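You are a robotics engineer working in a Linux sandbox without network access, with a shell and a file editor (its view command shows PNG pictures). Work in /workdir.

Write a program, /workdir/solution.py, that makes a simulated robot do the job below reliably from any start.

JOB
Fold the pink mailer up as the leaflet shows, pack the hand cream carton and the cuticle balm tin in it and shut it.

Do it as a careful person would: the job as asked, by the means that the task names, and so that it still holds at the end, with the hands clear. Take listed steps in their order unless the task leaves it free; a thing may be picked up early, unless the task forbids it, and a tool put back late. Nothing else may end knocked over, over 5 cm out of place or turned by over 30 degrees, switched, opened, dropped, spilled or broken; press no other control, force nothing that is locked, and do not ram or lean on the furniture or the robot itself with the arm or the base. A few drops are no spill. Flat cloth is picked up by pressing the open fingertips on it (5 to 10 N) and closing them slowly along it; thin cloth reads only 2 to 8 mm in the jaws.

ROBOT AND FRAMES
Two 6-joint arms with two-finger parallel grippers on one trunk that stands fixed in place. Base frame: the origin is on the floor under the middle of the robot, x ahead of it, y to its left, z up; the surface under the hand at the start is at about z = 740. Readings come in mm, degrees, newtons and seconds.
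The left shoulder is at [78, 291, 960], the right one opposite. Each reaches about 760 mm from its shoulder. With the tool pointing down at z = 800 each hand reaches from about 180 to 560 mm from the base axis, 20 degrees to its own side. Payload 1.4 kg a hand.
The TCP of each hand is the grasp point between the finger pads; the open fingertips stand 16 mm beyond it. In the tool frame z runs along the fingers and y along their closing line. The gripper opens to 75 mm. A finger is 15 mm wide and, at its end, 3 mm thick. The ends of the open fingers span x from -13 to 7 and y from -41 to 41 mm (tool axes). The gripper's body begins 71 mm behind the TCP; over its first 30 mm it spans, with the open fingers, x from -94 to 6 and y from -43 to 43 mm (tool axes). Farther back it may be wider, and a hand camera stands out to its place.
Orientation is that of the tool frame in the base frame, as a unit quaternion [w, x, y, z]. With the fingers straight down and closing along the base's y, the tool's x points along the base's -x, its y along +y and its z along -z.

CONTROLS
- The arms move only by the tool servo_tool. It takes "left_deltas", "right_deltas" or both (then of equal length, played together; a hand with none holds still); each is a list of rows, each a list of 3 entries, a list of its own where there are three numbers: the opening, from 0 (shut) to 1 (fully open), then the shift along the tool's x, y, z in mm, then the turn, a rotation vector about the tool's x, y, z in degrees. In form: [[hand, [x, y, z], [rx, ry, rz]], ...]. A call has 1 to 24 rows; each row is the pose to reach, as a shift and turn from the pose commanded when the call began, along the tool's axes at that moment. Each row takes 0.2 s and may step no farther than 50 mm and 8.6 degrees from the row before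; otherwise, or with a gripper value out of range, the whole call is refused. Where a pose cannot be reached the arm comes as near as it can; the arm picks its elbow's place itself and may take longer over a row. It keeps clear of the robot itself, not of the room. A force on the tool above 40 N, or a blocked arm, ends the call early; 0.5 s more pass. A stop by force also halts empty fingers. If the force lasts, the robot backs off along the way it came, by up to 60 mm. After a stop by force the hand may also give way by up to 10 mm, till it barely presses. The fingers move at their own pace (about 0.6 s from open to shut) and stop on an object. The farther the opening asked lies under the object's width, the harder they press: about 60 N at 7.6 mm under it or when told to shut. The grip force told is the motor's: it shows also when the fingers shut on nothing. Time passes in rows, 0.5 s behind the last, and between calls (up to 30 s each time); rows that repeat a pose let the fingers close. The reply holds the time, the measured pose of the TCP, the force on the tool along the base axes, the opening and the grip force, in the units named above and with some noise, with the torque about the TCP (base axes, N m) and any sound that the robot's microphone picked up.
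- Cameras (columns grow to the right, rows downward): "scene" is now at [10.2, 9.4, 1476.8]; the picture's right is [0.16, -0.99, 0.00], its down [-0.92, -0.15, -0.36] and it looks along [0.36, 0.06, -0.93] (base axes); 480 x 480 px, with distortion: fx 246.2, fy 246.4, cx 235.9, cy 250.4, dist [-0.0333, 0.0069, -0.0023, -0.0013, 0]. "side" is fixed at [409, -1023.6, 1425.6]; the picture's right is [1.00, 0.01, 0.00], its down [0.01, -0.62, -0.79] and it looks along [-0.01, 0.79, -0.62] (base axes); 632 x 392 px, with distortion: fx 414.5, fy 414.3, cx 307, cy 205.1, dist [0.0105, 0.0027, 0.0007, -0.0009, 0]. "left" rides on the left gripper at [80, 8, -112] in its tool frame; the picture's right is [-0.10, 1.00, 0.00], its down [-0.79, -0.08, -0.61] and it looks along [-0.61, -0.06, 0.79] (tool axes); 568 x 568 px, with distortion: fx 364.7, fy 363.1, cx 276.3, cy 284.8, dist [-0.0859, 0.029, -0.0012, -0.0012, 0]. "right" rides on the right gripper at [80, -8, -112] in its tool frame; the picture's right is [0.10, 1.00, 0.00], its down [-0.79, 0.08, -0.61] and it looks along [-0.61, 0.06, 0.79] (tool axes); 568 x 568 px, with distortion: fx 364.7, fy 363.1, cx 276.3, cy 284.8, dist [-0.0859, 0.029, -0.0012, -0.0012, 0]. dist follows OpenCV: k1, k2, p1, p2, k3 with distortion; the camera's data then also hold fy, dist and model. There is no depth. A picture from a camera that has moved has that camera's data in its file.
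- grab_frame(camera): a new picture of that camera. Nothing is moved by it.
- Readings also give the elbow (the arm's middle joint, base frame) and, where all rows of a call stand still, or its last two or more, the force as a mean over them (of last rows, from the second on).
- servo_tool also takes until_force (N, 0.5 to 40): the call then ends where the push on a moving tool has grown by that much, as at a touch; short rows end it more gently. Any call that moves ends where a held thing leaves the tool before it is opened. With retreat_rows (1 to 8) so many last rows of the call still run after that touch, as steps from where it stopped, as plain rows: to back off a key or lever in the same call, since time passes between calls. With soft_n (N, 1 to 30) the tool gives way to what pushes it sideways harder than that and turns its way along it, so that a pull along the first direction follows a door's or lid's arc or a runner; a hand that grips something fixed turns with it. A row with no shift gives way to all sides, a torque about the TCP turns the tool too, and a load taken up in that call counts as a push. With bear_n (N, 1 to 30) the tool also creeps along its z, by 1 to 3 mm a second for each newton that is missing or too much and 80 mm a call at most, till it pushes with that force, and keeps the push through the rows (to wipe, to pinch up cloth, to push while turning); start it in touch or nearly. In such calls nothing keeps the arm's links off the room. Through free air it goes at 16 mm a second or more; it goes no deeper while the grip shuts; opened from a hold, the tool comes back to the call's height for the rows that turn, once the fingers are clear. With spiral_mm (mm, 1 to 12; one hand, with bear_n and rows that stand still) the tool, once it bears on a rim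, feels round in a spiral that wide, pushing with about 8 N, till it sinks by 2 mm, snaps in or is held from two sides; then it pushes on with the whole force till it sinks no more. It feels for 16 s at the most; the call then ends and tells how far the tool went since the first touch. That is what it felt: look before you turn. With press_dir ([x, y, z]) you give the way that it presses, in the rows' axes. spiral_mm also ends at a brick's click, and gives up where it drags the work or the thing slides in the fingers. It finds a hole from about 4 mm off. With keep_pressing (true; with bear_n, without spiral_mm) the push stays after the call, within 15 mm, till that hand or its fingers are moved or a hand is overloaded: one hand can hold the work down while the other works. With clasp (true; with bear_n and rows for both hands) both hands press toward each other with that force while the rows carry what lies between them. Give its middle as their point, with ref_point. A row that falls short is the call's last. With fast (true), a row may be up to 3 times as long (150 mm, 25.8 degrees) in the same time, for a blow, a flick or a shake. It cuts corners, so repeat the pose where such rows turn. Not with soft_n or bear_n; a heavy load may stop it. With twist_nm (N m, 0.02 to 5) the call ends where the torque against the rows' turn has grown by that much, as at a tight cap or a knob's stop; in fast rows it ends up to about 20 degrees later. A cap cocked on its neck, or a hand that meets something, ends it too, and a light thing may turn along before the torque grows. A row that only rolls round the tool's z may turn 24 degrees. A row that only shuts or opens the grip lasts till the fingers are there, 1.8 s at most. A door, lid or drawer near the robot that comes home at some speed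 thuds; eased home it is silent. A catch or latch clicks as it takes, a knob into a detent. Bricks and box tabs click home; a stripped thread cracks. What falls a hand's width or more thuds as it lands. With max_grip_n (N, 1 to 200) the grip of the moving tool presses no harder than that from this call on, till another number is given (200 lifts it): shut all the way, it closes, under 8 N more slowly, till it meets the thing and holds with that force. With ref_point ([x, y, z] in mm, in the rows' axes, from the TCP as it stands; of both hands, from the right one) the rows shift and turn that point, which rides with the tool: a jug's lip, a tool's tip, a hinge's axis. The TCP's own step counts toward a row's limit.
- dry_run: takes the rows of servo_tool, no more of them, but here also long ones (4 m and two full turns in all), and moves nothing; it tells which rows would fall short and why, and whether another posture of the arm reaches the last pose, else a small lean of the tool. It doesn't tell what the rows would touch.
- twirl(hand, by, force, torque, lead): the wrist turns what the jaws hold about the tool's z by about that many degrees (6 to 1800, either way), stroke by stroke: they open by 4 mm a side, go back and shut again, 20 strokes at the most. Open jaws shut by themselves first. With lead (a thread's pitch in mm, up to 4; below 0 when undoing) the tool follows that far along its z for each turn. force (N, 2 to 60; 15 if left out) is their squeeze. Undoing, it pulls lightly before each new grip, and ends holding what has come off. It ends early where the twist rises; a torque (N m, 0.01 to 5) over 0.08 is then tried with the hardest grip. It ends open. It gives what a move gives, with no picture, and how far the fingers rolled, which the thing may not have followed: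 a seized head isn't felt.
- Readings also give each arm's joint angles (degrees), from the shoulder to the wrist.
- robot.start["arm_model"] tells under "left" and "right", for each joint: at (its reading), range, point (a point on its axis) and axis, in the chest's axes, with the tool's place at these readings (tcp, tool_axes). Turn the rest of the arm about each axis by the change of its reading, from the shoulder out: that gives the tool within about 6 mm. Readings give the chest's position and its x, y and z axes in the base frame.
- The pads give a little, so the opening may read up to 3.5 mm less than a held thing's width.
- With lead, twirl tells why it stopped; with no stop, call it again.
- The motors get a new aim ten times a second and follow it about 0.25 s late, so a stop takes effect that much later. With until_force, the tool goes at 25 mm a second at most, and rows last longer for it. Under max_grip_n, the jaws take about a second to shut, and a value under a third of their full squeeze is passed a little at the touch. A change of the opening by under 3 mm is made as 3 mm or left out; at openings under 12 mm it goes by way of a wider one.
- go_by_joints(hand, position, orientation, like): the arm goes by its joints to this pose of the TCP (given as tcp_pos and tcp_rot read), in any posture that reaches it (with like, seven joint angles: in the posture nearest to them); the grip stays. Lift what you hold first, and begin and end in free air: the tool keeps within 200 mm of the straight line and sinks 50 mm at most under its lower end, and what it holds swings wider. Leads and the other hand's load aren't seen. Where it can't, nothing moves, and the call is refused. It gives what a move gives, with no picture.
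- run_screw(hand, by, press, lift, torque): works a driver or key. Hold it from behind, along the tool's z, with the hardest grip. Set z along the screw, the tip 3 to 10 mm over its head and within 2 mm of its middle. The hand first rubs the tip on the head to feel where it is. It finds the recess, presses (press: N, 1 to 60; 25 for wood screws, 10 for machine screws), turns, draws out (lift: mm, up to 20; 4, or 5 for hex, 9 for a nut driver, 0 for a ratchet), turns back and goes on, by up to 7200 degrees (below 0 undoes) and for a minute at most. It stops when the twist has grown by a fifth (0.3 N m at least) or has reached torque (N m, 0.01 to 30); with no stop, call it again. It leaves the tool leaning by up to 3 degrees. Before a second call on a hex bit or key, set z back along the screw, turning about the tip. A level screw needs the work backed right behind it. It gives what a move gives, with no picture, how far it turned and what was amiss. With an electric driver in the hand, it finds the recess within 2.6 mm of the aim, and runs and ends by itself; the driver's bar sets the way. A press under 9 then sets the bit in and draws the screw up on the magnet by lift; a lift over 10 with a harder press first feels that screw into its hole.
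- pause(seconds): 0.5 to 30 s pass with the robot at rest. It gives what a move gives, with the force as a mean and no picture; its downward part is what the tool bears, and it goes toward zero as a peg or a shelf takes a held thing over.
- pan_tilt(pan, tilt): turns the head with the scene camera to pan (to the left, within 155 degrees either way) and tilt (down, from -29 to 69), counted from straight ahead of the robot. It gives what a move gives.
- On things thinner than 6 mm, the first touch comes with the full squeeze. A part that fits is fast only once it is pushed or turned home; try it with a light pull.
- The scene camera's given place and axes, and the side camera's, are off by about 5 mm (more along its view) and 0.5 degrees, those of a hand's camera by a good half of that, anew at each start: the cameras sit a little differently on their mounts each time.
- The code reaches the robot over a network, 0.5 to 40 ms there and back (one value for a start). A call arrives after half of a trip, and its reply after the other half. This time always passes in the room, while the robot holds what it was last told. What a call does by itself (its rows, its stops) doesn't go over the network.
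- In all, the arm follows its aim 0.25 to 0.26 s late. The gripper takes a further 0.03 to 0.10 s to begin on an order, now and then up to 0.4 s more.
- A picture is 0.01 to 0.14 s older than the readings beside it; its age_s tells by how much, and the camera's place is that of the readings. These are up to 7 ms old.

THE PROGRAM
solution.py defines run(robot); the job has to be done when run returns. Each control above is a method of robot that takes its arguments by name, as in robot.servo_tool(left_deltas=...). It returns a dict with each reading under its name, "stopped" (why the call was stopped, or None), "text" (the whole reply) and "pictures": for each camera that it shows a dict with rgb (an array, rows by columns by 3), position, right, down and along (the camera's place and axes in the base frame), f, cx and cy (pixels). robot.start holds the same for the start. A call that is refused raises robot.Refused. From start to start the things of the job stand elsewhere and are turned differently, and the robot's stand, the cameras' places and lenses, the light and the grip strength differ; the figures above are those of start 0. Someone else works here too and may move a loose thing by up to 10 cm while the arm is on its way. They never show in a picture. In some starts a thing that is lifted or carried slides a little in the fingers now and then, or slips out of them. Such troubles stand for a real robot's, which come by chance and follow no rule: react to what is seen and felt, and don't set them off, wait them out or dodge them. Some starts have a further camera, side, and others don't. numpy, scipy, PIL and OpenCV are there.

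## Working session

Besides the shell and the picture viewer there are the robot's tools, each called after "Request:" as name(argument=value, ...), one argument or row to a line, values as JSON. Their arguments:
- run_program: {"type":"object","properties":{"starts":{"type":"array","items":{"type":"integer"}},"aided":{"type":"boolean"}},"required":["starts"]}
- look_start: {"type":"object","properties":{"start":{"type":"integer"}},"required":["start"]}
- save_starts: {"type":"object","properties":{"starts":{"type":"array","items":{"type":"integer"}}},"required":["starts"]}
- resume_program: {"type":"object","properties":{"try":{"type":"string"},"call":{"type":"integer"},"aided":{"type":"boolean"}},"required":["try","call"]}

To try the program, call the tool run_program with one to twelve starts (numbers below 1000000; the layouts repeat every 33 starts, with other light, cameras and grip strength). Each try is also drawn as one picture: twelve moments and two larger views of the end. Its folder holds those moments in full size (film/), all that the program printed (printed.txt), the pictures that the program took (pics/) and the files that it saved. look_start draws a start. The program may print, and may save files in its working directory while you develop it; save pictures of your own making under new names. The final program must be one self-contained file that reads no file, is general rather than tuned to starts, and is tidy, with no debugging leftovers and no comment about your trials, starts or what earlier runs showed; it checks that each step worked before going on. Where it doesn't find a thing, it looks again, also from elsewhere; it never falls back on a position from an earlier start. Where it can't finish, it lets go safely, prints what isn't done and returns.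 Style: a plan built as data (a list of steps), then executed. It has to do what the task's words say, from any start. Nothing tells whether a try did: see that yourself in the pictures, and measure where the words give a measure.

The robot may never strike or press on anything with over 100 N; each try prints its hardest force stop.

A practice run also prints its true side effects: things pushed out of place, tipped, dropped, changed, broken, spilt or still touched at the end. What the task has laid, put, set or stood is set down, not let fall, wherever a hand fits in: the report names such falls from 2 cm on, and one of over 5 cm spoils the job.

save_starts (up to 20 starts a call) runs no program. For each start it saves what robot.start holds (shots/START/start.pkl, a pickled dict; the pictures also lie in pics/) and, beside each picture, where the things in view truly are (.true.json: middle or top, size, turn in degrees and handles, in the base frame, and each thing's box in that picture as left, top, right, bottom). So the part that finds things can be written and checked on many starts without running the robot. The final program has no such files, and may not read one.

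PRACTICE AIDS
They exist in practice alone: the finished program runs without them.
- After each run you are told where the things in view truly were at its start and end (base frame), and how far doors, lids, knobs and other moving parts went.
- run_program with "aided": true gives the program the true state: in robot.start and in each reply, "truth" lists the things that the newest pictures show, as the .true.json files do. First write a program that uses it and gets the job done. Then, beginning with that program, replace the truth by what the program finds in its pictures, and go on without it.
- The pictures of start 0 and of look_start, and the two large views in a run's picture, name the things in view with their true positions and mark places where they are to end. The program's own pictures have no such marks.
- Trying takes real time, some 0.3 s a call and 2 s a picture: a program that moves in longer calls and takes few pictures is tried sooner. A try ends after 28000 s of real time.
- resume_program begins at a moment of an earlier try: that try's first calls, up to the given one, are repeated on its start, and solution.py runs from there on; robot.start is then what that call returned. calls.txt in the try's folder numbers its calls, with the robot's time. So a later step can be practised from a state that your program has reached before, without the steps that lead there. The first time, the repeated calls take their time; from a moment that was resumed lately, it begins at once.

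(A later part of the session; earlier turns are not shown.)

```bash
cd /workdir && cat dev/act.py
```

```text
BASE={'left':np.array([60,300.,0]),'right':np.array([60,-300.,0])}; SIDE={'left':1,'right':-1}
WRIST=np.array([-44,0,-160.])
def reach(h,p): return np.linalg.norm((np.asarray(p)-BASE[h])[:2])
def radial(h,p,lean=None):
    d=unit((np.asarray(p)-BASE[h])*[1,1,0])
    if lean is None: lean=max(0,(reach(h,p)-400)/5+5)
    return frame(d*sd(lean)-[0,0,cd(lean)],-d)
def wrap(a): return (a+180)%360-180
DRAG_SPOTS=[(s*u,v,3) for s in (1,-1) for u,v in ((116,-88),(116,88),(125,0),(190,0),(106,183))]+[(0,255,3)]
def plan_drag(now,goal,edge=230):
    best=None; d=goal-now
    path=[F(now+d*t) for t in np.linspace(0,1,21)]
    for a in DRAG_SPOTS:
        for b in DRAG_SPOTS:
            if np.linalg.norm(np.subtract(a,b))<220: continue
            n=0; worst=0
            for f in path:
                P={'left':f.P(*a),'right':f.P(*b)}
                if P['left'][1]-P['right'][1]<120 or any(not 220<reach(h,p)<570 or p[0]<edge or p[1]*SIDE[h]<-80 for h,p in P.items()): break
                if np.linalg.norm(np.subtract(*[p+radial(h,p)@WRIST for h,p in P.items()]))<175: break
                n+=1; worst=max(worst,*[abs(reach(h,p)-350) for h,p in P.items()])
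            if n>1 and (best is None or n-worst/150>best[0]): best=(n-worst/150,(n-1)/20,{'left':a,'right':b})
    return best[1:]
def drag(B,now,goal,P=7,mu=.6):
    goal=now+(goal-now)*1.18; part,spots=plan_drag(now,goal); d=(goal-now)*part; f=F(now); print('drag',part,spots)
    B.move(**{h:[W(f.P(*a)+[0,0,40],radial(h,f.P(*a)),0),W(f.P(*a)+[0,0,4]),W(f.P(*a),f=[0,0,-P])] for h,a in spots.items()})
    ts=np.linspace(0,1,2+int(abs(d[2])/10)); ways={h:[] for h in HANDS}
    for t0,t1 in zip(ts,ts[1:]):
        for h,s in spots.items():
            a,b=F(now+d*t0).P(*s),F(now+d*t1).P(*s); push=np.array([0,0,-P])+mu*P*(b-a)/(np.linalg.norm(b-a)+2)
            ways[h]+=[W(f=push)]*int(t0==0)+[W(b,radial(h,b),f=push)]
    B.move(step=15,**ways)
    B.move(**{h:[W(B.tip(h)[0],f=[0,0,0]),W(B.tip(h)[0]+[0,0,40])] for h in HANDS})
class Crease:
    """frame on a crease: a along it toward the robot, o out into the flap, z up"""
    def __init__(s,f,at,out):
        s.o=f.P(*at,0); o=f.Q@[*out,0]; a=np.cross(o,[0,0,1]); s.Q=np.c_[a*np.sign(-a[0]),o,[0,0,1]]
    def P(s,*p): return s.o+s.Q@np.array(p,float)
    def V(s,*p): return s.Q@np.array(p,float)
    def R(s,lean,back=0): return frame(s.V(-sd(back),-sd(lean)*cd(back),-cd(lean)*cd(back)),s.V(1,0,0))
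    def inv(s,p): return s.Q.T@(p-s.o)
    def arc(s,t,r,push=0,off=4,R=None,w=0): return W(s.P(0,r*cd(t)+off*sd(t),1.5+r*sd(t)-off*cd(t)),R,w,s.V(0,-push*sd(t),push*cd(t)))
def lift_pose(C,d,z,t,w,g=None,f=None,n=1,back=0):
    R=C.R(-t,max(back,(t-8)*.3)); y=R[:,1]*np.sign(R[:,1]@C.Q[:,1])
    return W(C.P(0,-d,z)+y*w/2,R,w if g is None else g,f,n)
def edge_lift(B,h,C,width,d=9,roll=40,back=0):
    S=lambda *a,**k:lift_pose(C,*a,back=back,**k); w=min(75,width+d+3.5)
    B.move(**{h:[S(d,7,-2,w)]}); B.settle(h)
    B.move(**{h:[S(d,2,-2,w),S(d,2,-2,w,None,[0,0,-14])]})
    d-=2; wd=lambda t:width*np.sqrt(1-(d/width*sd(t))**2)+d*cd(t)
    B.move(**{h:[S(d+1,2,-2,width+d+1,0,n=3),S(d,2,-2,width+d,0,[0,0,-20],2)]+[S(d,3,t,wd(t),0) for t in (10,roll*.6,roll)]},step=18,kw=dict(max_grip_n=18))
    grip=B.r[h+'_grip_force']; print('  lift',h,grip,B.r[h+'_gripper_width'],wd(roll))
    B.move(**{h:[S(d,3,roll,wd(roll),75,n=3),S(d,3,roll,wd(roll),75,[0,0,0]),S(d-10,50,roll/2,75)]})
def hold(f,u,v,R,force=12): return [W(f.P(u,v,30),R,0),W(f.P(u,v,9),n=2),W(f.P(u,v,3),n=2),W(f=[0,0,-force])]
def unhold(B,h,up=60):
    p,R=B.goal[h]; return [W(f=[0,0,0]),W(p-R[:,2]*up)]
def easy(B,h,p,R):
    """R, leaned outward as far as the wrist needs at p"""
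    d=unit((np.asarray(p)-BASE[h])*[1,1,0]); ax=np.cross(d,[0,0,1]); q=B.qd[h]
    for a in range(0,70,3):
        Q=rodr(ax,np.radians(a))@R; q,e=B.solve(h,p,Q,q)
        if e<1 and q[3]<82: return Q
    return R
def via(B,h,p,R,w=None): return W(p,easy(B,h,p,R),w)
def fold_front(B,f,t=144):
    C=Crease(f,(0,-56.5),(0,-1))
    B.move(left=[W(C.P(0,95,50),C.R(50,5),0),W(C.P(0,75,5))],right=hold(f,-5,32,C.R(-30,12)),kw=dict(max_grip_n=200))
    ways=[C.arc(a,48-max(0,a-90)/9,3+a/60,R=C.R(50+a/8,5)) for a in np.linspace(20,t,7)]
    B.move(left=[W(C.P(0,56,5))]+ways+[W(f=[0,0,-10])],step=20); angles(B,'side'); show(B,f)
def fold_back(B,f,t=144):
    K=Crease(f,(0,56.5),(0,1)); e=lambda a:np.array([0,cd(a),sd(a)])
    tip=lambda t:K.P(*(63*e(t)+109.5*e(1.65*t)+42*e(1.8*t+17)))
    B.move(right=[W(K.P(0,258,45),K.R(52,3),0),W(K.P(0,240,6))],kw=dict(max_grip_n=200))
    B.move(right=[W(K.P(0,220,6))]+[W(tip(a)) for a in np.linspace(4,76,8)],step=20); angles(B,'side')
    B.call('pause',seconds=6)
    B.move(right=[W(tip(55)+K.V(0,20,20)),W(tip(40)+K.V(0,40,10)),W(K.P(0,200,120)),W(K.P(0,130,40),K.R(58,3))],step=25); angles(B,'side')
    B.move(right=[W(K.P(0,60,20))]+[K.arc(a,46,2+a/30,R=K.R(58-max(0,a-60)/6,5)) for a in np.linspace(45,t,6)]+[K.arc(t,46,10)],step=20); angles(B,'side','scene')
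    B.call('pause',seconds=9); angles(B,'side'); show(B,f)
    B.move(right=[K.arc(a,46) for a in np.linspace(130,60,4)]+[W(K.P(0,120,60))],step=20); angles(B,'side')
    C=Crease(f,(0,-56.5),(0,-1))
    B.move(left=[C.arc(a,46) for a in np.linspace(130,65,4)]+[W(C.P(0,60,100),C.R(30,5))],step=20); angles(B,'side')
def ang(x,name): return x[3+CREASES.index(name)]
def look_way(B,h,target,w=75):
    p=target-unit((target-BASE[h])*[1,1,0])*175+[0,0,150]
    return via(B,h,p,radial(h,p,4),w)
def plan_carry(B,now,goal,wall):
    best=(-1,)
    for h in HANDS:
        for sign in (1,-1):
            for u in (-45,45):
                q=np.array([0,50,60,70,90,0.]); n=0; ways=[]
                for t in np.linspace(0,1,13):
                    f=F(now+(goal-now)*t); p=f.P(u,-56.5-44*cd(wall),1.5+44*sd(wall)); R=f.R([0,cd(wall),-sd(wall)],[sign,0,0])
                    q,e=B.solve(h,p,R,q)
                    if e>1 or abs(q[5])>110 or q[3]>84 or unit(f.inv(BASE[h])[:2]-f.inv(p)[:2])[1]>.2: break
                    ways.append((p,R))
                score=len(ways)-(abs(q[5])/200 if len(ways)==13 else 0)
                if score>best[0]: best=(score,h,ways)
    return best[1:]
def carry(B,x,goal):
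    h,ways=plan_carry(B,x[:3],goal,ang(x,'front')); p,R=ways[0]; o=OTHER[h]; print('carry',h,len(ways))
    rest=np.array([250,330*SIDE[o],TABLE+150]); up=p-R[:,2]*70
    B.move(**{o:[via(B,o,rest,radial(o,rest,5))]}); B.jump(h,up+[0,0,30],easy(B,h,up+[0,0,30],R))
    B.move(**{h:[W(up,R,45),W(p,R,45),W(w=0,n=4)]},kw=dict(max_grip_n=25))
    B.move(**{h:[W(p+[0,0,1],R) for p,R in ways[1:]]},step=15); p,R=ways[-1]
    B.move(**{h:[W(w=45,n=2),W(p-R[:,2]*70)]})
    rest[1]*=-.7; B.jump(h,rest,radial(h,rest,5))
    x=x.copy(); x[:3]+=(goal-x[:3])*(len(ways)-1)/12; return x
UK={'left':-1,'right':1}
def put(x,**k):
    for n,a in k.items(): x[3+CREASES.index(n.replace('_',' '))]=a
def slant(f,k,lean,az):
    """the tool leaning out to side k, swung by az toward the front"""
    return f.R([-k*sd(lean)*cd(az),sd(lean)*sd(az),-cd(lean)],[-k*sd(az),-cd(az),0])
def hold_floor(B,h,f,force=12):
    k=UK[h]; R=f.R([-k*.27,.3,-1],[0,-1,0]); return [via(B,h,f.P(k*35,-55,110),R,0),W(f.P(k*15,-36,60),R)]+hold(f,k*5,-22,R,force)
EAR_LEAN={'front':[(0,40,55),(50,45,40),(100,55,20),(160,55,15)],'back':[(0,58,0),(50,55,10),(100,45,35),(160,35,60)]}
def fold_ear(B,h,wall,end=156):
    f=F(B.x); k=UK[h]; s=1 if wall=='back' else -1; Q,t=panel_frames(B.x)[wall]; a=Q[:,0]*k; n=Q[:,2]; o=t+Q@[k*90,s*(56.5+17),1.5]; tab=np.array(EAR_LEAN[wall]).T
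    def way(phi,r=38,push=0,up=0):
        m=a*sd(phi)-n*cd(phi); return W(o+r*(a*cd(phi)+n*sd(phi))+5*m+[0,0,up],slant(f,k,np.interp(phi,tab[0],tab[1]),np.interp(phi,tab[0],tab[2])),0,-push*m)
    B.move(**{h:[way(-10,90,up=90),way(-15,80),way(-15,42)]})
    for phis in ((0,25,50),(75,100),(120,140,end)):
        B.move(**{h:[way(p,push=1+p/80) for p in phis]},step=20); put(B.x,**{f'{h}_{wall}_ear':phis[-1]}); tell(B,B.x)
    B.call('pause',seconds=8); put(B.x,**{f'{h}_{wall}_ear':90})
    B.move(**{h:[way(p) for p in (135,110,85)]+[way(55,50),way(35,70,up=60)]},step=20); B.x=tell(B,B.x)
def nudge_walls(B,h):
    f=F(B.x); k=UK[h]; R=f.R([-k*.55,.36,-1],[0,-1,0])
    B.move(**{h:[W(f.P(k*150,-110,110),R,0),W(f.P(k*65,-115,60)),W(f.P(k*65,-100,48)),W(f.P(k*65,-72,50),f=f.Q@[0,2,0],n=4),W(n=2),W(f.P(k*65,-95,50),f=[0,0,0]),W(f.P(k*170,-100,110))]},step=25); put(B.x,front=85); tell(B,B.x)
    R=slant(f,k,66,6)
    B.move(**{h:[W(f.P(k*190,30,70),R),W(f.P(k*170,105,50)),W(f.P(k*75,105,38)),W(f.P(k*75,64,38),f=f.Q@[0,-2,0],n=5),W(n=2),W(f.P(k*75,85,38),f=[0,0,0]),W(f.P(k*170,85,50)),W(f.P(k*220,0,70))]},step=25); put(B.x,back=85); B.x=tell(B,B.x)
def fold_side(B,h):
    f=F(B.x); k=UK[h]; o=OTHER[h]; C=Crease(f,(k*93.3,25),(k,0)); e=lambda a:np.array([0,cd(a),sd(a)])
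    def way(t,psi,lean,w,push=0,back=45,r=53):
        R=C.R(lean,back); y=R[:,1]*np.sign(R[:,1]@C.Q[:,1]); m=e(psi-90)
        return W(C.P(*([0,0,1.5]+63*e(t)+r*e(psi)+4*m))+y*w/2,R,w,C.V(*-push*m))
    B.move(**{h:[W(C.P(20,160,60),C.R(50,10),0),W(C.P(0,145,5),n=3)]})
    B.move(**{h:[W(C.P(0,122,5)),way(5,30,50,0,1,10),way(25,50,45,0,2,15),way(45,70,35,30,2,22),way(65,90,30,62,2,30),way(88,115,25,62,2,35)]},step=20); put(B.x,**{h+'_outer':90,h+'_inner':25})
    B.move(**{h:[way(92,135,20,62,3,38),way(92,155,14,62,3,42),way(92,172,8,62,3)]},step=20); put(B.x,**{h+'_top':14,h+'_inner':77}); tell(B,B.x)
    B.move(**{o:unhold(B,o,110)+[look_way(B,o,f.P(-k*100,0,0))]})
    B.move(**{h:[way(92,p,(225-p)/7,5-53*cd(p),3,50) for p in (190,208,225)]},step=15); put(B.x,**{h+'_top':70,h+'_inner':70}); tell(B,B.x); show(B,f,hands=[h])
    B.move(**{h:[W(C.P(0,-5,24),C.R(0,50),15,[0,0,-2],5),W(n=2)]},kw=dict(max_grip_n=20)); tell(B,B.x); show(B,f,hands=[h])
    save(B,'a',x=B.x)
    B.move(**{h:[W(C.P(0,-4,11),n=4),W(f=[0,0,-12])]}); tell(B,B.x); show(B,f,hands=[h])
    B.move(**{h:[W(w=0,n=4)]}); put(B.x,**{h+'_top':90,h+'_inner':90}); tell(B,B.x); show(B,f,hands=[h])
    B.call('pause',seconds=4)
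    B.move(**{h:[W(f=[0,0,0]),W(w=40,n=3)]}); tell(B,B.x)
    B.move(**{h:[W(w=75),W(C.P(40,0,100))]}); B.x=tell(B,B.x)
```

```bash
cd /workdir && cat dev/base.py dev/mot.py dev/dbg.py
```

```text
import numpy as np, cv2, pickle
from scipy.spatial.transform import Rotation as Rot
np.set_printoptions(precision=1,suppress=True,linewidth=160)
def unit(v):
    v=np.asarray(v,float); return v/np.linalg.norm(v)
def q2R(q): return Rot.from_quat([q[1],q[2],q[3],q[0]]).as_matrix()
def R2q(R):
    x,y,z,w=Rot.from_matrix(R).as_quat(); return [float(w),float(x),float(y),float(z)]
def frame(z,x):
    z=unit(z); x=np.asarray(x,float); x=unit(x-z*(x@z)); return np.c_[x,np.cross(z,x),z]
def pose(r,h): return np.array(r[h+'_tcp_pos']),q2R(r[h+'_tcp_rot'])
CAM_ALONG=unit([-0.61,0,0.79]); CAM_DOWN=unit([-0.79,0,-0.61]); CAM_AT=np.array([80,0,-112.])
def cam_pose(at,look,down):
    """tool pose with the camera at `at` looking to `look`"""
    a=unit(np.array(look,float)-at)
    R=frame(a,down)@frame(CAM_ALONG,CAM_DOWN).T
    return np.array(at,float)-R@CAM_AT,R
HANDS=('left','right'); OTHER={'left':'right','right':'left'}
KP=np.array([80,80,80,10,10,10.])
class Unreachable(Exception): pass
def slerp(R0,R1,f): return R0@rv2R(f*R2rv(R0.T@R1))
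def W(p=None,R=None,w=None,f=None,n=1): return dict(p=p,R=R,w=w,f=f,n=n)
def wrench(f): return np.r_[f,np.zeros(6-len(f))].astype(float)
class Bot:
    def __init__(s,robot):
        s.rb=robot; s.r=dict(robot.start); s.arm={h:Arm(robot.start,h) for h in HANDS}; s.calls=0
        s.cmd={h:pose(s.r,h) for h in HANDS}; s.w={h:min(75,s.r[h+'_gripper_width']) for h in HANDS}; s.f={h:np.zeros(6) for h in HANDS}
        s.qd={h:s.q(h) for h in HANDS}; s.qc=dict(s.qd); s.qf=dict(s.qd); s.dir={h:np.zeros(6) for h in HANDS}; s.goal={h:s.tip(h) for h in HANDS}
    def call(s,name,**kw):
        r=getattr(s.rb,name)(**kw); s.calls+=1; s.r.update(r); return r
    def q(s,h): return s.arm[h].joints(s.r)
    def q7(s,h):
        q=s.q(h); return np.r_[q,np.clip((s.qc[h]-q)[0]/.15,-1,1)]
    def tip(s,h):
        q=s.q7(h); p,R=s.arm[h].true_fk(q[:6],lag=q[6]); return p+R@TIP,R
    def force(s,h):
        q=s.q(h); J=s.jac(h,q); return np.linalg.lstsq(J.T,KP*np.radians(s.qc[h]-q-BIAS),rcond=None)[0]
    def jac(s,h,q):
        p,R,P,X=s.arm[h].fk(q,True); return np.r_[np.cross(X,p+R@TIP-P).T/1000,X.T]
    def solve(s,h,p,R,q0=None):
        return s.arm[h].true_ik(np.asarray(p,float)-R@TIP,R,s.qd[h] if q0 is None else q0,1.5)
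    def jump(s,h,p,R):
        q,e=s.solve(h,p,R)
        if e>1:
            q0=np.array([0,50,60,70,90,0.]); q,e=s.solve(h,p,R,q0)
        if e>1: raise Unreachable(('jump',h,p,q,e))
        c=s.arm[h].fk(q); like=np.zeros(7); like[JI]=q
        s.call('go_by_joints',hand=h,position=c[0].tolist(),orientation=R2q(c[1]),like=like.tolist())
        s.cmd[h]=c; s.qd[h]=s.qc[h]=s.qf[h]=q; s.dir[h]=np.zeros(6); s.goal[h]=(np.array(p,float),R); s.f[h]=np.zeros(6)
    def move(s,step=30,kw={},**ways):
        Q={h:[] for h in ways}
        for k in range(max(map(len,ways.values()))):
            legs={}; n=1
            for h,L in ways.items():
                a=(*s.goal[h],s.w[h],s.f[h]); w=L[k] if k<len(L) else W()
                b=(a[0] if w['p'] is None else np.array(w['p'],float),a[1] if w['R'] is None else w['R'],a[2] if w['w'] is None else w['w'],a[3] if w['f'] is None else wrench(w['f']))
                legs[h]=a,b; df=np.abs(b[3]-a[3])
                n=max(n,w['n'],int(np.ceil(max(np.linalg.norm(b[0]-a[0])/step,np.degrees(np.linalg.norm(R2rv(a[1].T@b[1])))/min(6,step/3))+np.linalg.norm(df[:3])/5-1e-6)))
            for h,(a,b) in legs.items():
                for t in np.arange(1,n+1)/n:
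                    p,w,f=[a[i]+(b[i]-a[i])*t for i in (0,2,3)]; R=slerp(a[1],b[1],t)
                    q,e=s.solve(h,p,R)
                    if e>1: raise Unreachable((h,p,q,e))
                    qf=q+np.degrees(s.jac(h,q).T@f/KP)
                    s.dir[h]=np.clip(s.dir[h]+(qf-s.qf[h])/.25,-1,1); s.qd[h]=q; s.qf[h]=qf; s.goal[h]=(p,R); s.w[h]=w; s.f[h]=f
                    Q[h].append((s.arm[h].clip(qf+BIAS+(FRICTION+[.12,0,0,0,0,0])*s.dir[h]),w))
        return s.send(Q,**kw)
    def split(s,Q):
        out={h:[] for h in Q}; last={h:s.qc[h] for h in Q}
        for rows in zip(*Q.values()):
            ends=[(s.arm[h].fk(last[h]),s.arm[h].fk(q)) for h,(q,_) in zip(Q,rows)]
            n=1+int(max(max(np.linalg.norm(a[0]-b[0])/46,np.degrees(np.linalg.norm(R2rv(a[1].T@b[1])))/8) for a,b in ends))
            for h,(q,w) in zip(Q,rows):
                out[h]+=[(last[h]+(q-last[h])*k/n,w) for k in range(1,n+1)]; last[h]=q
        return out
    def send(s,Q,**kw):
        Q=s.split(Q); n=len(next(iter(Q.values())))
        for i in range(0,n,24):
            args={}
            for h in Q:
                p0,R0=s.cmd[h]; args[h+'_deltas']=[]
                for q,w in Q[h][i:i+24]:
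                    p,R=s.cmd[h]=s.arm[h].fk(q); s.qc[h]=q
                    args[h+'_deltas'].append([float(np.clip(w/75,0,1)),(R0.T@(p-p0)).tolist(),np.degrees(R2rv(R0.T@R)).tolist()])
            r=s.call('servo_tool',**args,**kw)
            odd=[l for l in r['text'].split('\n') if not l.startswith(('t:','left_','right_','chest','head','left joints','right joints','stops so'))]
            if odd or r['stopped']: print('  !!',s.calls,odd)
            if r['stopped']:
                for h in Q: s.cmd[h]=pose(s.r,h); s.qc[h]=s.qd[h]=s.qf[h]=s.q(h); s.goal[h]=s.tip(h); s.f[h]=np.zeros(6)
                return r['stopped']
    def settle(s,*hands,tol=1.2,tries=4):
        for _ in range(tries):
            Q={}
            for h in hands:
                if np.linalg.norm(s.tip(h)[0]-s.goal[h][0])<tol: continue
                q=s.q7(h); e=s.qd[h]-q[:6]; e[0]+=q[6]*s.arm[h].cal[12]; lag=s.qc[h]-q[:6]-BIAS
                new=np.where(e*lag>0,np.maximum(np.abs(lag),.7*FRICTION)*np.sign(e),.8*FRICTION*np.sign(e))+q[:6]+e+BIAS
                big=np.abs(e)>[.08,.1,.12,.2,.2,.4]
                s.dir[h]=np.where(big,np.sign(e),s.dir[h]); Q[h]=[(np.where(big,new,s.qc[h]),s.w[h])]
            if not Q: return
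            s.send(Q)
    def grab(s,cam): return s.call('grab_frame',camera=cam)['pictures'][cam]
import os,glob,time
def save(B,tag,**extra):
    d={k:v for k,v in B.__dict__.items() if k not in('rb','arm','r')}; d['arm']={h:a.__dict__ for h,a in B.arm.items()}; d['extra']=extra
    pickle.dump(d,open(f'state_{tag}.pkl','wb')); print('SAVED',tag,'call',B.calls)
def load(robot,path):
    d=pickle.load(open('/workdir/runs/'+path,'rb')); B=Bot.__new__(Bot); arms=d.pop('arm'); ex=d.pop('extra'); B.__dict__.update(d); B.rb=robot; B.r=dict(robot.start); B.arm={}
    for h in arms: B.arm[h]=Arm.__new__(Arm); B.arm[h].__dict__.update(arms[h])
    return B,ex
class F:
    def __init__(s,pose): s.o=np.array([pose[0],pose[1],TABLE]); s.Q=Rz(pose[2])
    def P(s,*p): return s.o+s.Q@np.array(p,float)
    def R(s,z,x): return s.Q@frame(z,x)
    def inv(s,p): return s.Q.T@(p-s.o)
def show(B,f,tag='',hands=HANDS):
    print(B.calls,tag,*[f"{h[0]} at {f.inv(B.tip(h)[0])} err {f.Q.T@(B.tip(h)[0]-B.goal[h][0])} rot {np.degrees(R2rv(B.goal[h][1].T@B.tip(h)[1]))} F {-f.Q.T@B.r[h+'_wrist_force']} w {B.r[h+'_gripper_width']} g {B.r[h+'_grip_force']}" for h in hands])
def angles(B,*cams):
    T={}
    for cam in cams or ('side',):
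        B.grab(cam)
        for t in B.r.get('truth',[]): T[t['name']]=t
    m=T.get('pink mailer',{}); print(B.calls,'  TRUE',m.get('centre'),m.get('yaw'),m.get('tilt'),{n[12:].replace('right ','R').replace('left ','L'):round(t['now']) for n,t in T.items() if 'now' in t and abs(t['now'])>.5})
def sd(a): return np.sin(np.radians(a))
def cd(a): return np.cos(np.radians(a))
def begin(robot,s):
    B=Bot(robot); cal,bp=pickle.load(open(f'/workdir/dev/cal{s}.pkl','rb'))
    for h in HANDS: B.arm[h].cal=cal[h]; B.goal[h]=B.tip(h)
    return B,F(bp),bp
OFF={32:np.array([.9,4.8,.3])}
def tpose(B,s=32,cam='side'):
    angles(B,cam); m=[t for t in B.r['truth'] if t['name']=='pink mailer'][0]
    return np.array([*m['centre'][:2],m['yaw']])+OFF[s]
def handview(B,h,sigma=(.7,.7,.7,1,1,1)):
    pic=B.grab(h); return make_view(pic,B.arm[h].camera(B.q7(h),B.arm[h].mount(B.r,pic)),sigma)
def locate(B,h,bp,ang={}):
    if 'FAKE' in globals(): B.call('pause'); return bp
    x=np.r_[bp,[ang.get(c,0) for c in CREASES]]; r=fit_mailer(x,np.r_[8,8,3,np.zeros(16)],[handview(B,h)])
    print(B.calls,'locate',h,r['x'][:3]-bp,r['sigma'][:3],r['cams'][0],int(r['good'].sum()),r['seen'].sum()); return r['x'][:3]
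def tips(B,h,f,tag=''):
    p,R=B.tip(h); y=R[:,1]*B.r[h+'_gripper_width']/2
    print(B.calls,tag,'tips',f.inv(p+y),f.inv(p-y),'rot',np.degrees(R2rv(B.goal[h][1].T@R)),'grip',B.r[h+'_grip_force'],'F',-f.Q.T@B.r[h+'_wrist_force'])
TN={'front':'front wall','back':'back wall','lid':'lid','tuck':'tuck flap'}
for s_ in ('left','right'): TN.update({s_+' '+a:s_+' '+b for a,b in (('front ear','front ear'),('back ear','back ear'),('outer','outer wall'),('top','wall top'),('inner','inner wall'),('wing','lid wing'))})
SHORT={c:''.join(w[0] for w in c.split()).upper() if ' ' in c else c for c in CREASES}
def truth_x(B,x,cams=('side','scene'),s=32):
    x=np.array(x,float)
    if 'FAKE' in globals(): return x
    T={}
    for cam in cams:
        B.grab(cam); T.update({t['name']:t for t in B.r.get('truth',[])})
    if 'pink mailer' in T: m=T['pink mailer']; p=np.array([*m['centre'][:2],m['yaw']])+OFF[s]; p[2]=x[2]+(p[2]-x[2]+180)%360-180; x[:3]=p
    for i,c in enumerate(CREASES):
        if 'pink mailer '+TN[c] in T: x[3+i]=T['pink mailer '+TN[c]]['now']
    B.T=T; return x
def xs(x): return f'{x[:3]} '+' '.join(f'{SHORT[c]}{a:.0f}' for c,a in zip(CREASES,x[3:]) if abs(a)>1.5)
def tell(B,x,tag='',cams=('side',)):
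    x=truth_x(B,x,cams); print(B.calls,tag,xs(x)); return x
def snap(B,x,tag):
    """both hands to their look poses; keeps the views with the truth"""
    B.move(**{h:[look_way(B,h,F(x).P(0,0,0))] for h in HANDS})
    if 'FAKE' in globals(): return x
    views=[(p,B.arm[h].camera(B.q7(h),B.arm[h].mount(B.r,p))) for h in HANDS for p in [B.grab(h)]]; T={t['name']:t for t in B.r.get('truth',[])}
    x=tell(B,x,tag,('side','scene')); pickle.dump((x,views,B.r['pictures']['scene']),open(f'snap_{tag}.pkl','wb')); return x
```

Request:
resume_program(
  try="runs/039_start32",
  call=123,
  aided=true,
)

```text
start 32: the program ran to its end; ended at 256 s after 29 calls; force stops 0; side effects: none; picture: runs/041_start32/film.png
truly, at the start (base frame, mm): pink mailer middle [424.0, -33.0, 741.0], turned -81.0 degrees; hand cream carton middle [510.0, 248.0, 750.0], turned -178.0 degrees; pink mailer inside top [427.0, -32.0, 743.0], turned -81.0 degrees; cuticle balm tin middle [546.0, -325.0, 749.0], turned -139.0 degrees; pink mailer left inner wall middle [393.0, 159.0, 741.0], turned to 0.0 degrees (shut 90.0, open 0.0); pink mailer right inner wall middle [454.0, -224.0, 741.0], turned to 0.0 degrees (shut 90.0, open 0.0); pink mailer left wall top middle [399.0, 125.0, 741.0], turned to 0.0 degrees (shut 90.0, open 0.0); pink mailer right wall top middle [448.0, -191.0, 741.0], turned to 0.0 degrees (shut 90.0, open 0.0); pink mailer right front ear middle [356.0, -160.0, 741.0], turned to -0.0 degrees (shut 90.0, open 0.0)
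truly, at the end (base frame, mm): pink mailer middle [397.0, -13.0, 741.0], turned -94.0 degrees; hand cream carton middle [510.0, 248.0, 750.0], turned -178.0 degrees; pink mailer inside top [401.0, -14.0, 743.0], turned -94.0 degrees; cuticle balm tin middle [546.0, -325.0, 749.0], turned -139.0 degrees; pink mailer left front ear middle [345.0, 106.0, 771.0], turned to -0.9 degrees (shut 90.0, open 0.0); pink mailer right inner wall middle [389.0, -118.0, 809.0], turned to 74.4 degrees (shut 90.0, open 0.0); pink mailer right front ear middle [355.0, -101.0, 775.0], turned to 89.5 degrees (shut 90.0, open 0.0); pink mailer right wall top middle [387.0, -146.0, 794.0], turned to 32.2 degrees (shut 90.0, open 0.0); pink mailer right outer wall middle [389.0, -126.0, 766.0], turned to 51.3 degrees (shut 90.0, open 0.0); pink mailer front wall middle [337.0, -9.0, 772.0], turned to 82.9 degrees (shut 90.0, open 0.0); pink mailer right lid wing middle [466.0, -124.0, 858.0], turned to 0.1 degrees (shut 90.0, open 0.0); pink mailer right back ear middle [427.0, -107.0, 775.0], turned to 86.9 degrees (shut 90.0, open 0.0); pink mailer left outer wall middle [407.0, 111.0, 742.0], turned to 0.2 degrees (shut 90.0, open 0.0); pink mailer left wall top middle [409.0, 146.0, 742.0], turned to -0.1 degrees (shut 90.0, open 0.0); pink mailer left lid wing middle [482.0, 86.0, 858.0], turned to 0.1 degrees (shut 90.0, open 0.0); pink mailer left inner wall middle [412.0, 180.0, 742.0], turned to 0.3 degrees (shut 90.0, open 0.0)
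truly, parts that move: pink mailer left inner wall turns from 90 (shut) to 0 (open) degrees: 0 at the start, 0 to 0.3 on the way, 0.3 at the end; pink mailer right inner wall turns from 90 (shut) to 0 (open) degrees: 0 at the start, 0 to 132.7 on the way, 74.4 at the end; pink mailer left wall top turns from 90 (shut) to 0 (open) degrees: 0 at the start, -0.1 to 0 on the way, -0.1 at the end; pink mailer right wall top turns from 90 (shut) to 0 (open) degrees: 0 at the start, -0.9 to 59.2 on the way, 32.2 at the end; pink mailer right front ear turns from 90 (shut) to 0 (open) degrees: -0 at the start, -0 to 102.7 on the way, 89.5 at the end; pink mailer front wall turns from 90 (shut) to 0 (open) degrees: 66.6 at the start, 66.6 to 83.8 on the way, 82.9 at the end; pink mailer right back ear turns from 90 (shut) to 0 (open) degrees: 92.2 at the start, 86.9 to 94.6 on the way, 86.9 at the end; pink mailer left front ear turns from 90 (shut) to 0 (open) degrees: -0.9 at the start, -0.9 to -0.9 on the way, -0.9 at the end
126  [395.9  -3.2 270.3] front83 back62 tuck19 RFE103 RBE92 RI15
129  [395.9  -3.2 270.3] front83 back82 tuck19 RFE103 RBE92 RI15
133  [395.9  -3.2 270.3] front83 back82 tuck19 RFE103 RBE95 RO91 RT14 RI80
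136  [408.9  -7.2 268.3] front84 back81 tuck16 RFE91 RBE90 RO90 RT10 RI133
136  r at [83.3 30.6 31.3] err [11.2  5.6  1.5] rot [ 2.5 -1.   0.4] F [ 0.7  0.2 -3.2] w 42.5 g 0.6
138  [399.9 -12.2 271.3] front83 back81 tuck16 RFE90 RBE90 RO90 RT21 RI132
138  r at [88.3 24.3 24.7] err [ 0.  -0.7  0.7] rot [-0.6 -0.  -0.3] F [ 2.8  1.  -3.9] w 32.0 g 7.6
SAVED a call 138
140  [398.9 -10.2 272.3] front83 back81 tuck16 RFE90 RBE90 RO90 RT48 RI123
140  r at [95.4 25.  20.7] err [6.1 0.  9.7] rot [ 0.6 -0.3 -1.5] F [ -1.6   7.4 -26.9] w 15.5 g 5.5
142  [398.9 -10.2 272.3] front83 back81 tuck16 RFE90 RBE90 RO90 RT58 RI121
142  r at [98.9 25.5 20.4] err [9.6 0.5 9.4] rot [ 1.3 -0.2 -1.5] F [ -1.5   5.3 -27.1] w 9.0 g 30.7
145  [407.9 -12.2 271.3] front83 back81 tuck16 RFE90 RBE89 RO88 RT44 RI106
147  [397.9  -8.2 266.3] front83 back80 tuck16 RFE90 RBE87 RO51 RT32 RI74
152 side [397.9  -8.2 266.3] front83 back80 tuck16 RFE90 RBE87 RO51 RT32 RI74
SAVED b call 152
```

```bash
cd /workdir && cat dev/model.py dev/flat.py dev/cam.py dev/arm.py dev/kin.py
```

```text
HALF_T=1.5
def mirror(pts): return [(-u,v) for u,v in pts]
def whole(pts): return pts+mirror(pts)[::-1]
# name: parent, a point of the crease, the way from the crease into the panel, outline
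PANELS={'floor':(None,None,None,whole([(93.3,-56.5),(93.3,56.5)])),
 'front':('floor',(0,-56.5),(0,-1),whole(arc(0,-119,10,75,0,4)+[(90,-119),(90,-56.5)])),
 'back':('floor',(0,56.5),(0,1),whole([(90,56.5),(90,119.7)])),
 'lid':('back',(0,119.7),(0,1),whole([(82,119.7),(82,229.2)])),
 'tuck':('lid',(0,229.2),(0,1),whole([(78,229.2)]+arc(58,265,20,0,90,4)))}
EAR=[(90,117),(118,115.3),(142,101.7),(142,63.5),(138.5,60),(90,60)]
for side,k in (('left',-1),('right',1)):
    for name,parent,at,pts in (('front ear','front',90,[(u,-v) for u,v in EAR]),('back ear','back',90,EAR),
        ('outer','floor',93.3,[(93.3,-58),(156.3,-58),(156.3,58),(93.3,58)]),
        ('top',side+' outer',156.3,[(156.3,-54),(163.1,-54),(163.1,54),(156.3,54)]),
        ('inner',side+' top',163.1,[(163.1,-54),(223,-51.5),(223,51.5),(163.1,54)]),
        ('wing','lid',82,[(82,121.5),(90,122.5),(100,126.2),(114.2,137),(125.7,151.2),(136,169.5),(136,203),(82,221)])):
        PANELS[side+' '+name]=(parent,(k*at,0),(k,0),[(k*u,v) for u,v in pts])
CREASES=list(PANELS)[1:]
def panel_frames(x):
    """x: the floor's x, y, yaw and the crease angles -> each panel's rotation and shift from blank coordinates"""
    T={'floor':(Rz(x[2]),np.array([x[0],x[1],TABLE]))}
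    for name,a in zip(CREASES,x[3:]):
        parent,at,out,_=PANELS[name]; R,t=T[parent]; o=np.array([*at,HALF_T]); Q=rodr([out[1],-out[0],0],np.radians(a))
        T[name]=(R@Q,t+R@(o-Q@o))
    return T
def rim_samples(step=5):
    S=[]
    for i,(name,(_,_,_,pts)) in enumerate(PANELS.items()):
        L=np.array(pts,float); area=np.sum(L[:,0]*np.roll(L[:,1],-1)-L[:,1]*np.roll(L[:,0],-1))
        P,N=edge_samples([L if area>0 else L[::-1]],step,2.5); S+=[np.c_[P,N,np.full(len(P),i)]]
    return np.vstack(S)
RIM=rim_samples()
def place(x,P,idx):
    T=list(panel_frames(x).values()); R=np.array([t[0] for t in T])[idx]; t=np.array([t[1] for t in T])[idx]
    return np.einsum('nij,nj->ni',R,P)+t
def first_hit(x,origin,dirs,skip):
    """distance (in lengths of dirs) to the first panel along each ray, leaving out the ray's own panel"""
    best=np.full(len(dirs),np.inf)
    for i,(name,(R,t)) in enumerate(panel_frames(x).items()):
        o=R.T@(origin-t); d=dirs@R; L=np.array(PANELS[name][3],float)
        for z in (0,2*HALF_T):
            k=(z-o[2])/np.where(np.abs(d[:,2])<1e-9,1e-9,d[:,2]); p=o[:2]+d[:,:2]*k[:,None]; inside=np.zeros(len(d),bool)
            for a,b in zip(L,np.roll(L,-1,0)):
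                if a[1]!=b[1]: inside^=((a[1]>p[:,1])!=(b[1]>p[:,1]))&(p[:,0]<a[0]+(p[:,1]-a[1])*(b[0]-a[0])/(b[1]-a[1]))
            best=np.where(inside&(k>0)&(skip!=i),np.minimum(best,k),best)
    return best
def visible_rim(x,pic,cam):
    """rim points seen from a camera: blank coordinates, panel, image normal, and whether other card lies behind them"""
    idx=RIM[:,4].astype(int); zero=np.zeros((len(RIM),1)); P=np.c_[RIM[:,:2],zero]; N=np.c_[RIM[:,2:4],zero]
    X=place(x,P,idx); a=project(pic,X,cam); t=project(pic,place(x,P+np.cross([0,0,1],N),idx),cam)-a; scale=np.linalg.norm(t,axis=1)
    m=np.c_[t[:,1],-t[:,0]]/(scale[:,None]+1e-9); m*=np.sign(((project(pic,place(x,P+N*5,idx),cam)-a)*m).sum(1))[:,None]
    P[:,2]=2*HALF_T*(((project(pic,place(x,P+[0,0,2*HALF_T],idx),cam)-a)*m).sum(1)>0)
    X=place(x,P,idx); a=project(pic,X,cam); h,w=pic['rgb'].shape[:2]; depth=(X-cam[0])@cam[1][:,2]
    ok=(depth>30)&(a[:,0]>4)&(a[:,0]<w-4)&(a[:,1]>4)&(a[:,1]<h-4)&(scale*depth/pic['f']>.3)
    P,idx,m,a,X,depth=[v[ok] for v in (P,idx,m,a,X,depth)]
    if not len(P): return P,idx,m,np.zeros(0,bool)
    seen=first_hit(x,cam[0],X-cam[0],idx)>1-1/depth
    behind=np.minimum(*[first_hit(x,cam[0],rays(pic,a+m*k,cam),idx) for k in (2.5,6)])
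    ok=seen&(behind>depth+8)
    return P[ok],idx[ok],m[ok],np.isfinite(behind[ok])
def nudged(cam,d): return cam[0]+d[:3],rv2R(d[3:]/300)@cam[1]
def match_rim(x,view,cam,reach):
    pic=view['pic']; P,idx,m,inner=visible_rim(x,pic,cam)
    if not len(P): return P,idx,m,m,np.zeros(0)
    a=project(pic,place(x,P,idx),cam); s=np.arange(-reach-2,reach+2.1,.5); px=a[:,None]+m[:,None]*s[None,:,None]
    pink,val=[sample(view[k],px) for k in ('pink','val')]; v0,v1=val[:,:-6],val[:,6:]
    outer=(pink[:,:-6]-pink[:,6:])/.035*(v1>.35*v0)
    shade=np.abs(v0-v1)/(v0+v1)/.02*(np.minimum(pink[:,:-6],pink[:,6:])>view['level'])
    g=np.nan_to_num(np.where(inner[:,None],shade,outer))
    k=np.clip((g*(1-.4*(s[3:-3]/reach)**2)).argmax(1),1,g.shape[1]-2); i=np.arange(len(k)); g0,g1,g2=g[i,k-1],g[i,k],g[i,k+1]
    off=s[k+3]+.5*np.clip(.5*(g0-g2)/np.minimum(g0-2*g1+g2,-1e-6),-1,1)
    return P,idx,m,a+m*off[:,None],(g1>1)*np.where(inner,.3,1)
def make_view(pic,cam,sigma):
    pink=cv2.GaussianBlur(pinkness(pic['rgb']),(0,0),.8)
    return dict(pic=pic,cam=cam,sigma=np.array(sigma,float),pink=pink,val=cv2.GaussianBlur(pic['rgb'].astype(np.float32).mean(-1),(0,0),.8),level=.05)
def fit_mailer(x0,sigma,views,reaches=(16,10,6,3,3)):
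    n=len(x0); sig=np.r_[sigma,np.concatenate([v['sigma'] for v in views])]; y0=np.r_[x0,np.zeros(6*len(views))]; y=y0.copy(); free=np.flatnonzero(sig>0)
    for reach in reaches:
        M=[match_rim(y[:n],v,nudged(v['cam'],y[n+6*i:n+6*i+6]),reach) for i,v in enumerate(views)]
        def res(y): return np.concatenate([((project(v['pic'],place(y[:n],P,idx),nudged(v['cam'],y[n+6*i:n+6*i+6]))-e)*m).sum(1) for i,(v,(P,idx,m,e,_)) in enumerate(zip(views,M))])
        r=res(y); J=np.array([(res(y+.01*np.eye(len(y))[k])-r)/.01 for k in free]).T; w0=np.concatenate([m[4] for m in M]); d=np.zeros(len(free))
        for _ in range(5):
            w=w0/(1+((r+J@d)/(reach/5))**2)/(reach/2)**2; H=J.T@(J*w[:,None])+np.diag(1/sig[free]**2)
            d=-np.linalg.solve(H,J.T@(w*r)+(y-y0)[free]/sig[free]**2)
        y[free]+=d
    good=(w0>0)&(np.abs(r+J@d)<1.5); idx=np.concatenate([m[1] for m in M]); sd_=np.zeros(len(y)); sd_[free]=np.sqrt(np.diag(np.linalg.inv(H)))
    return dict(x=y[:n],sigma=sd_[:n],cams=y[n:].reshape(-1,6),good=np.bincount(idx,good,len(PANELS)),seen=np.bincount(idx,minlength=len(PANELS)),M=M)
def arc(cx,cy,r,a0,a1,n=6): return [(cx+r*np.cos(a),cy+r*np.sin(a)) for a in np.radians(np.linspace(a0,a1,n))]
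HALF=arc(0,-119,10,90,0,5)+[(90,-119),(90,-117),(118,-115.3),(142,-101.7),(142,-63.5),(138.5,-60),(138.5,-58),(156.3,-58),(156.3,-54),(223,-51.5),(223,51.5),(156.3,54),(156.3,58),(138.5,58),(138.5,60),(142,63.5),(142,101.7),(118,115.3),(90,117),(90,122.5),(100,126.2),(114.2,137),(125.7,151.2),(136,169.5),(136,203),(82.7,220.8),(82.7,227.5),(78,229)]+arc(58,265,20,0,90)+[(0,285)]
SLOTS=[[(su*84.5,v0),(su*84.5,v0+24),(su*88.5,v0+24),(su*88.5,v0)][::su] for su in (1,-1) for v0 in (-41,17)]
def edge_samples(loops,step=4,trim=2):
    P=[];N=[]
    for L in loops:
        L=np.array(L,float)
        for a,b in zip(L,np.roll(L,-1,0)):
            l=np.linalg.norm(b-a)
            if l<2*trim+1: continue
            t=(b-a)/l
            for s in np.linspace(trim,l-trim,max(1,int((l-2*trim)/step)+1)): P.append(a+t*s); N.append([t[1],-t[0]])
    return np.array(P),np.array(N)
def outline(): return HALF[:-1]+[(-u,v) for u,v in HALF[::-1][1:-1]]
def pinkness(rgb):
    f=rgb.astype(np.float32); return (f[...,0]+f[...,2]-2*f[...,1])/(f.sum(-1)+150)
def sample(img,px): return cv2.remap(img,px[...,0].astype(np.float32),px[...,1].astype(np.float32),cv2.INTER_LINEAR,borderValue=np.nan)
def find_edges(pic,S,V,cam,P,N,reach):
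    a=project(pic,P,cam); n=project(pic,P+N,cam)-a
    t=project(pic,P+np.cross([0,0,1],N),cam)-a; t/=np.linalg.norm(t,axis=1)[:,None]+1e-9
    m=np.c_[t[:,1],-t[:,0]]; m*=np.sign((m*n).sum(1))[:,None]
    s=np.arange(-reach-2,reach+2.1,.5); px=a[:,None]+m[:,None]*s[None,:,None]
    prof=sample(S,px); val=sample(V,px)
    g=np.nan_to_num(prof[:,:-6]-prof[:,6:]); g=g*(np.nan_to_num(val[:,6:])>.35*np.nan_to_num(val[:,:-6]))
    k=np.clip(g.argmax(1),1,g.shape[1]-2); i=np.arange(len(k)); g0,g1,g2=g[i,k-1],g[i,k],g[i,k+1]
    off=s[k+3]+.5*np.clip(.5*(g0-g2)/np.minimum(g0-2*g1+g2,-1e-6),-1,1)
    ok=(g1>.035)&(((P-cam[0])@cam[1])[:,2]>30)
    return a+m*off[:,None],m,ok
def refine_cam(pic,cam,P,N,reaches=(30,20,12,6,3,3)):
    S=cv2.GaussianBlur(pinkness(pic['rgb']),(0,0),.8); V=pic['rgb'].astype(np.float32).mean(-1)
    for reach in reaches:
        e,m,ok=find_edges(pic,S,V,cam,P,N,reach)
        for _ in range(4):
            def res(x): return ((project(pic,P[ok],(cam[0]+x[:3],Rot.from_rotvec(x[3:]/300).as_matrix()@cam[1]))-e[ok])*m[ok]).sum(1)
            r=res(np.zeros(6)); J=np.array([(res(d*.01)-r)/.01 for d in np.eye(6)]).T
            w=1/(1+(r/(reach/5))**2); H=J.T@(J*w[:,None]); x=-np.linalg.solve(H+np.eye(6)*reach**2*.01,J.T@(w*r))
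            cam=(cam[0]+x[:3],Rot.from_rotvec(x[3:]/300).as_matrix()@cam[1])
    return cam,int((np.abs(r)<1.2).sum()),int(ok.sum()),np.median(np.abs(r)),H
def cam_of(pic):
    u,_,v=np.linalg.svd(np.c_[pic['right'],pic['down'],pic['along']])
    return np.array(pic['position'],float),u@v
def project(pic,P,cam=None):
    c,R=cam or cam_of(pic)
    X=(np.asarray(P,float)-c)@R
    z=np.maximum(X[...,2],1e-3); x=X[...,0]/z; y=X[...,1]/z
    k1,k2,p1,p2,k3=pic.get('dist',[0]*5); r2=np.minimum(x*x+y*y,3.0); g=1+r2*(k1+r2*(k2+r2*k3))
    return np.stack([pic['cx']+pic['f']*(x*g+2*p1*x*y+p2*(r2+2*x*x)),pic['cy']+pic.get('fy',pic['f'])*(y*g+p1*(r2+2*y*y)+2*p2*x*y)],-1)
def rays(pic,px,cam=None):
    c,R=cam or cam_of(pic)
    Km=np.array([[pic['f'],0,pic['cx']],[0,pic.get('fy',pic['f']),pic['cy']],[0,0,1]])
    n=cv2.undistortPoints(np.asarray(px,float).reshape(-1,1,2),Km,np.array(pic.get('dist',[0]*5),float)).reshape(-1,2)
    return np.c_[n,np.ones(len(n))]@R.T
def on_plane(pic,px,z,cam=None):
    c,R=cam or cam_of(pic); d=rays(pic,px,(c,R)); return c+d*((z-c[2])/d[:,2])[:,None]
def Rz(a): return rodr([0,0,1],np.radians(a))
TABLE=740.
TIP=np.array([0,0,16.])
FRICTION=np.array([.24,.8,.5,.35,.42,.42]); BIAS=np.array([0,0,-.1,0,0,0])
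def rv2R(v): 
    n=np.linalg.norm(v); return rodr(v/n,n) if n>1e-12 else np.eye(3)
def R2rv(R): return Rot.from_matrix(R).as_rotvec()
def skew(a): return np.array([[0,-a[2],a[1]],[a[2],0,-a[0]],[-a[1],a[0],0]])
# calibration vector: joint offsets, sag per Nm, play, base shift, base tilt, camera shift, camera turn
CAL_MEAN=np.r_[np.zeros(6),0,.04,.06,.27,.27,0,.12,.05,.05,.22,.15,.05,0,0,0,0,-.5,0,np.zeros(6)]
CAL_SIGMA=np.r_[.8,.6,.6,1.5,1.5,1.5, 1e-3,.03,.05,.15,.15,1e-3, .07,.05,.05,.15,.15,.15, 1.5,1.5,1.5,.3,.7,.05, 3.5,2.5,4,.3,.3,.3]
class Arm(Kin):
    def __init__(s,start,h):
        super().__init__(start,h); s.h=h; s.cal=CAL_MEAN.copy(); s.side=1 if h=='left' else -1
    def gravity(s,p,R,P,X):
        C=np.array([(P[1]+P[2])/2,(P[2]+P[3])/2,P[4],P[5],p+R@[-40,0,-90]]); m=np.array([1.3,1.0,.45,.4,.7]); g=np.zeros(6)
        for j in range(1,6):
            d=m[j-1:]@(C[j-1:]-P[j]); g[j]=9.81e-3*(d[0]*X[j,1]-d[1]*X[j,0])
        return g
    def true_fk(s,q,full=False,lag=0):
        g=s.gravity(*s.fk(q,True)); c=s.cal; t=np.tanh(g/.1); t[0]=-lag
        p,R,P,X=s.fk(q+c[:6]+c[6:12]*g+c[12:18]*t,True); B=rv2R(np.radians(c[21:24])); o=s.pt[0]
        p=B@(p-o)+o+c[18:21]
        if full: return p,B@R,(P-o)@B.T+o+c[18:21],X@B.T,g,t
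        return p,B@R
    def true_ik(s,p,R,q0,margin=0):
        q,e=s.ik(p,R,q0)
        for _ in range(2):
            p0,R0=s.fk(q); p1,R1=s.true_fk(q); R2=R@R1.T@R0
            q,e=s.ik(p+p0-p1,R2,q,margin)
        return q,e
    def joints(s,r):
        return s.ik(*pose(r,s.h),np.array(r[s.h+'_joint angles'])[JI],margin=-5)[0]
    def mount(s,r,pic):
        p,R=pose(r,s.h); c,C=cam_of(pic); return R.T@(c-p),R.T@C
    def camera(s,q,mount,jac=False):
        p,R,P,X,g,t=s.true_fk(q[:6],True,q[6]); c=p+R@(mount[0]+s.cal[24:27]); C=R@rv2R(np.radians(s.cal[27:30]))@mount[1]
        if not jac: return c,C
        k=np.pi/180; Jq=np.r_[np.cross(X,c-P).T,300*X.T]*k; Z=np.zeros((3,3))
        return c,C,np.c_[Jq,Jq*g,Jq*t,np.r_[np.eye(3),Z],np.r_[-skew(c-s.pt[0]),300*np.eye(3)]*k,np.r_[R,Z],np.r_[Z,300*k*R]]
def calibrate(arms,views,poses,pose_sigma=(20,20,5)):
    """views: (hand,q,mount,camera pose in the blank's frame,information,index of the blank's pose); poses: [x,y,yaw] each"""
    names=list(arms); n=len(CAL_MEAN); poses=np.array(poses,float); p0=poses.copy(); N=2*n+poses.size
    for it in range(5):
        A=np.diag(1/np.r_[CAL_SIGMA,CAL_SIGMA,np.tile(pose_sigma,len(poses))]**2)
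        b=-A@np.r_[arms[names[0]].cal-CAL_MEAN,arms[names[1]].cal-CAL_MEAN,(poses-p0).ravel()]; errs=[]
        for h,q,mount,cam,H,k in views:
            a=arms[h]; c,C,Jc=a.camera(q,mount,True); Q=Rz(poses[k,2]); cm=Q@cam[0]+[*poses[k,:2],TABLE]; Cm=Q@cam[1]
            e=np.r_[c-cm,300*R2rv(C@Cm.T)]; J=np.zeros((6,N)); i=names.index(h)*n; J[:,i:i+n]=Jc
            i=2*n+3*k; J[0,i]=J[1,i+1]=-1; J[:,i+2]=-np.r_[np.cross([0,0,1],Q@cam[0]),0,0,300]*np.pi/180
            Q6=np.kron(np.eye(2),Q); Jq=Jc[:,:6]*[.1,.05,.05,.1,.15,.15]
            W=np.linalg.inv(Q6@np.linalg.inv(H+1e-3*np.eye(6))@Q6.T*2+Jq@Jq.T+np.eye(6)*.1)
            W=W/(1+(e@W@e/20 if it>1 else 0)); A+=J.T@W@J; b-=J.T@W@e
            t=-mount[1].T@(mount[0]-TIP); errs.append(np.r_[c+C@t-cm-Cm@t,np.degrees(e[3:]/300)])
        x=np.linalg.solve(A,b)
        for i,h in enumerate(names): arms[h].cal=arms[h].cal+x[i*n:i*n+n]
        poses+=x[2*n:].reshape(-1,3)
    return poses,np.array(errs)
JI=[0,1,3,4,5,6]
def rodr(a,t):
    K=np.array([[0,-a[2],a[1]],[a[2],0,-a[0]],[-a[1],a[0],0]]); return np.eye(3)+np.sin(t)*K+(1-np.cos(t))*K@K
class Kin:
    def __init__(s,start,h):
        m=start['arm_model'][h]; c=np.array(start['chest position']); A=np.array(start['chest axes']).T
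        s.at=np.array(m['at'])[JI]; s.rng=np.array(m['range'])[JI]
        s.pt=np.array(m['point'])[JI]@A.T+c; s.ax=np.array([unit(a) for a in np.array(m['axis'])[JI]])@A.T
        s.tcp=A@np.array(m['tcp'])+c; u,_,v=np.linalg.svd(A@np.array(m['tool_axes']).T); s.R=u@v
    def fk(s,q,full=False):
        R=np.eye(3); t=np.zeros(3); P=[];X=[]
        for i in range(6):
            P.append(R@s.pt[i]+t); X.append(R@s.ax[i])
            Q=rodr(s.ax[i],np.radians(q[i]-s.at[i])); t=t+R@(s.pt[i]-Q@s.pt[i]); R=R@Q
        if full: return R@s.tcp+t,R@s.R,np.array(P),np.array(X)
        return R@s.tcp+t,R@s.R
    def ik(s,p,R,q0,margin=0,it=40):
        q=np.array(q0,float)
        for _ in range(it):
            p1,R1,P,X=s.fk(q,True)
            e=np.r_[p-p1,150*Rot.from_matrix(R@R1.T).as_rotvec()]
            if np.linalg.norm(e)<0.05: break
            J=np.r_[np.cross(X,p1-P).T,150*X.T]
            d=np.degrees(np.linalg.solve(J.T@J+30*np.eye(6),J.T@e)); d*=min(1,25/np.abs(d).max())
            q=np.clip(q+d,s.rng[:,0]+margin,s.rng[:,1]-margin)
        return q,np.linalg.norm(e)
    def clip(s,q,margin=.5): return np.clip(q,s.rng[:,0]+margin,s.rng[:,1]-margin)
```

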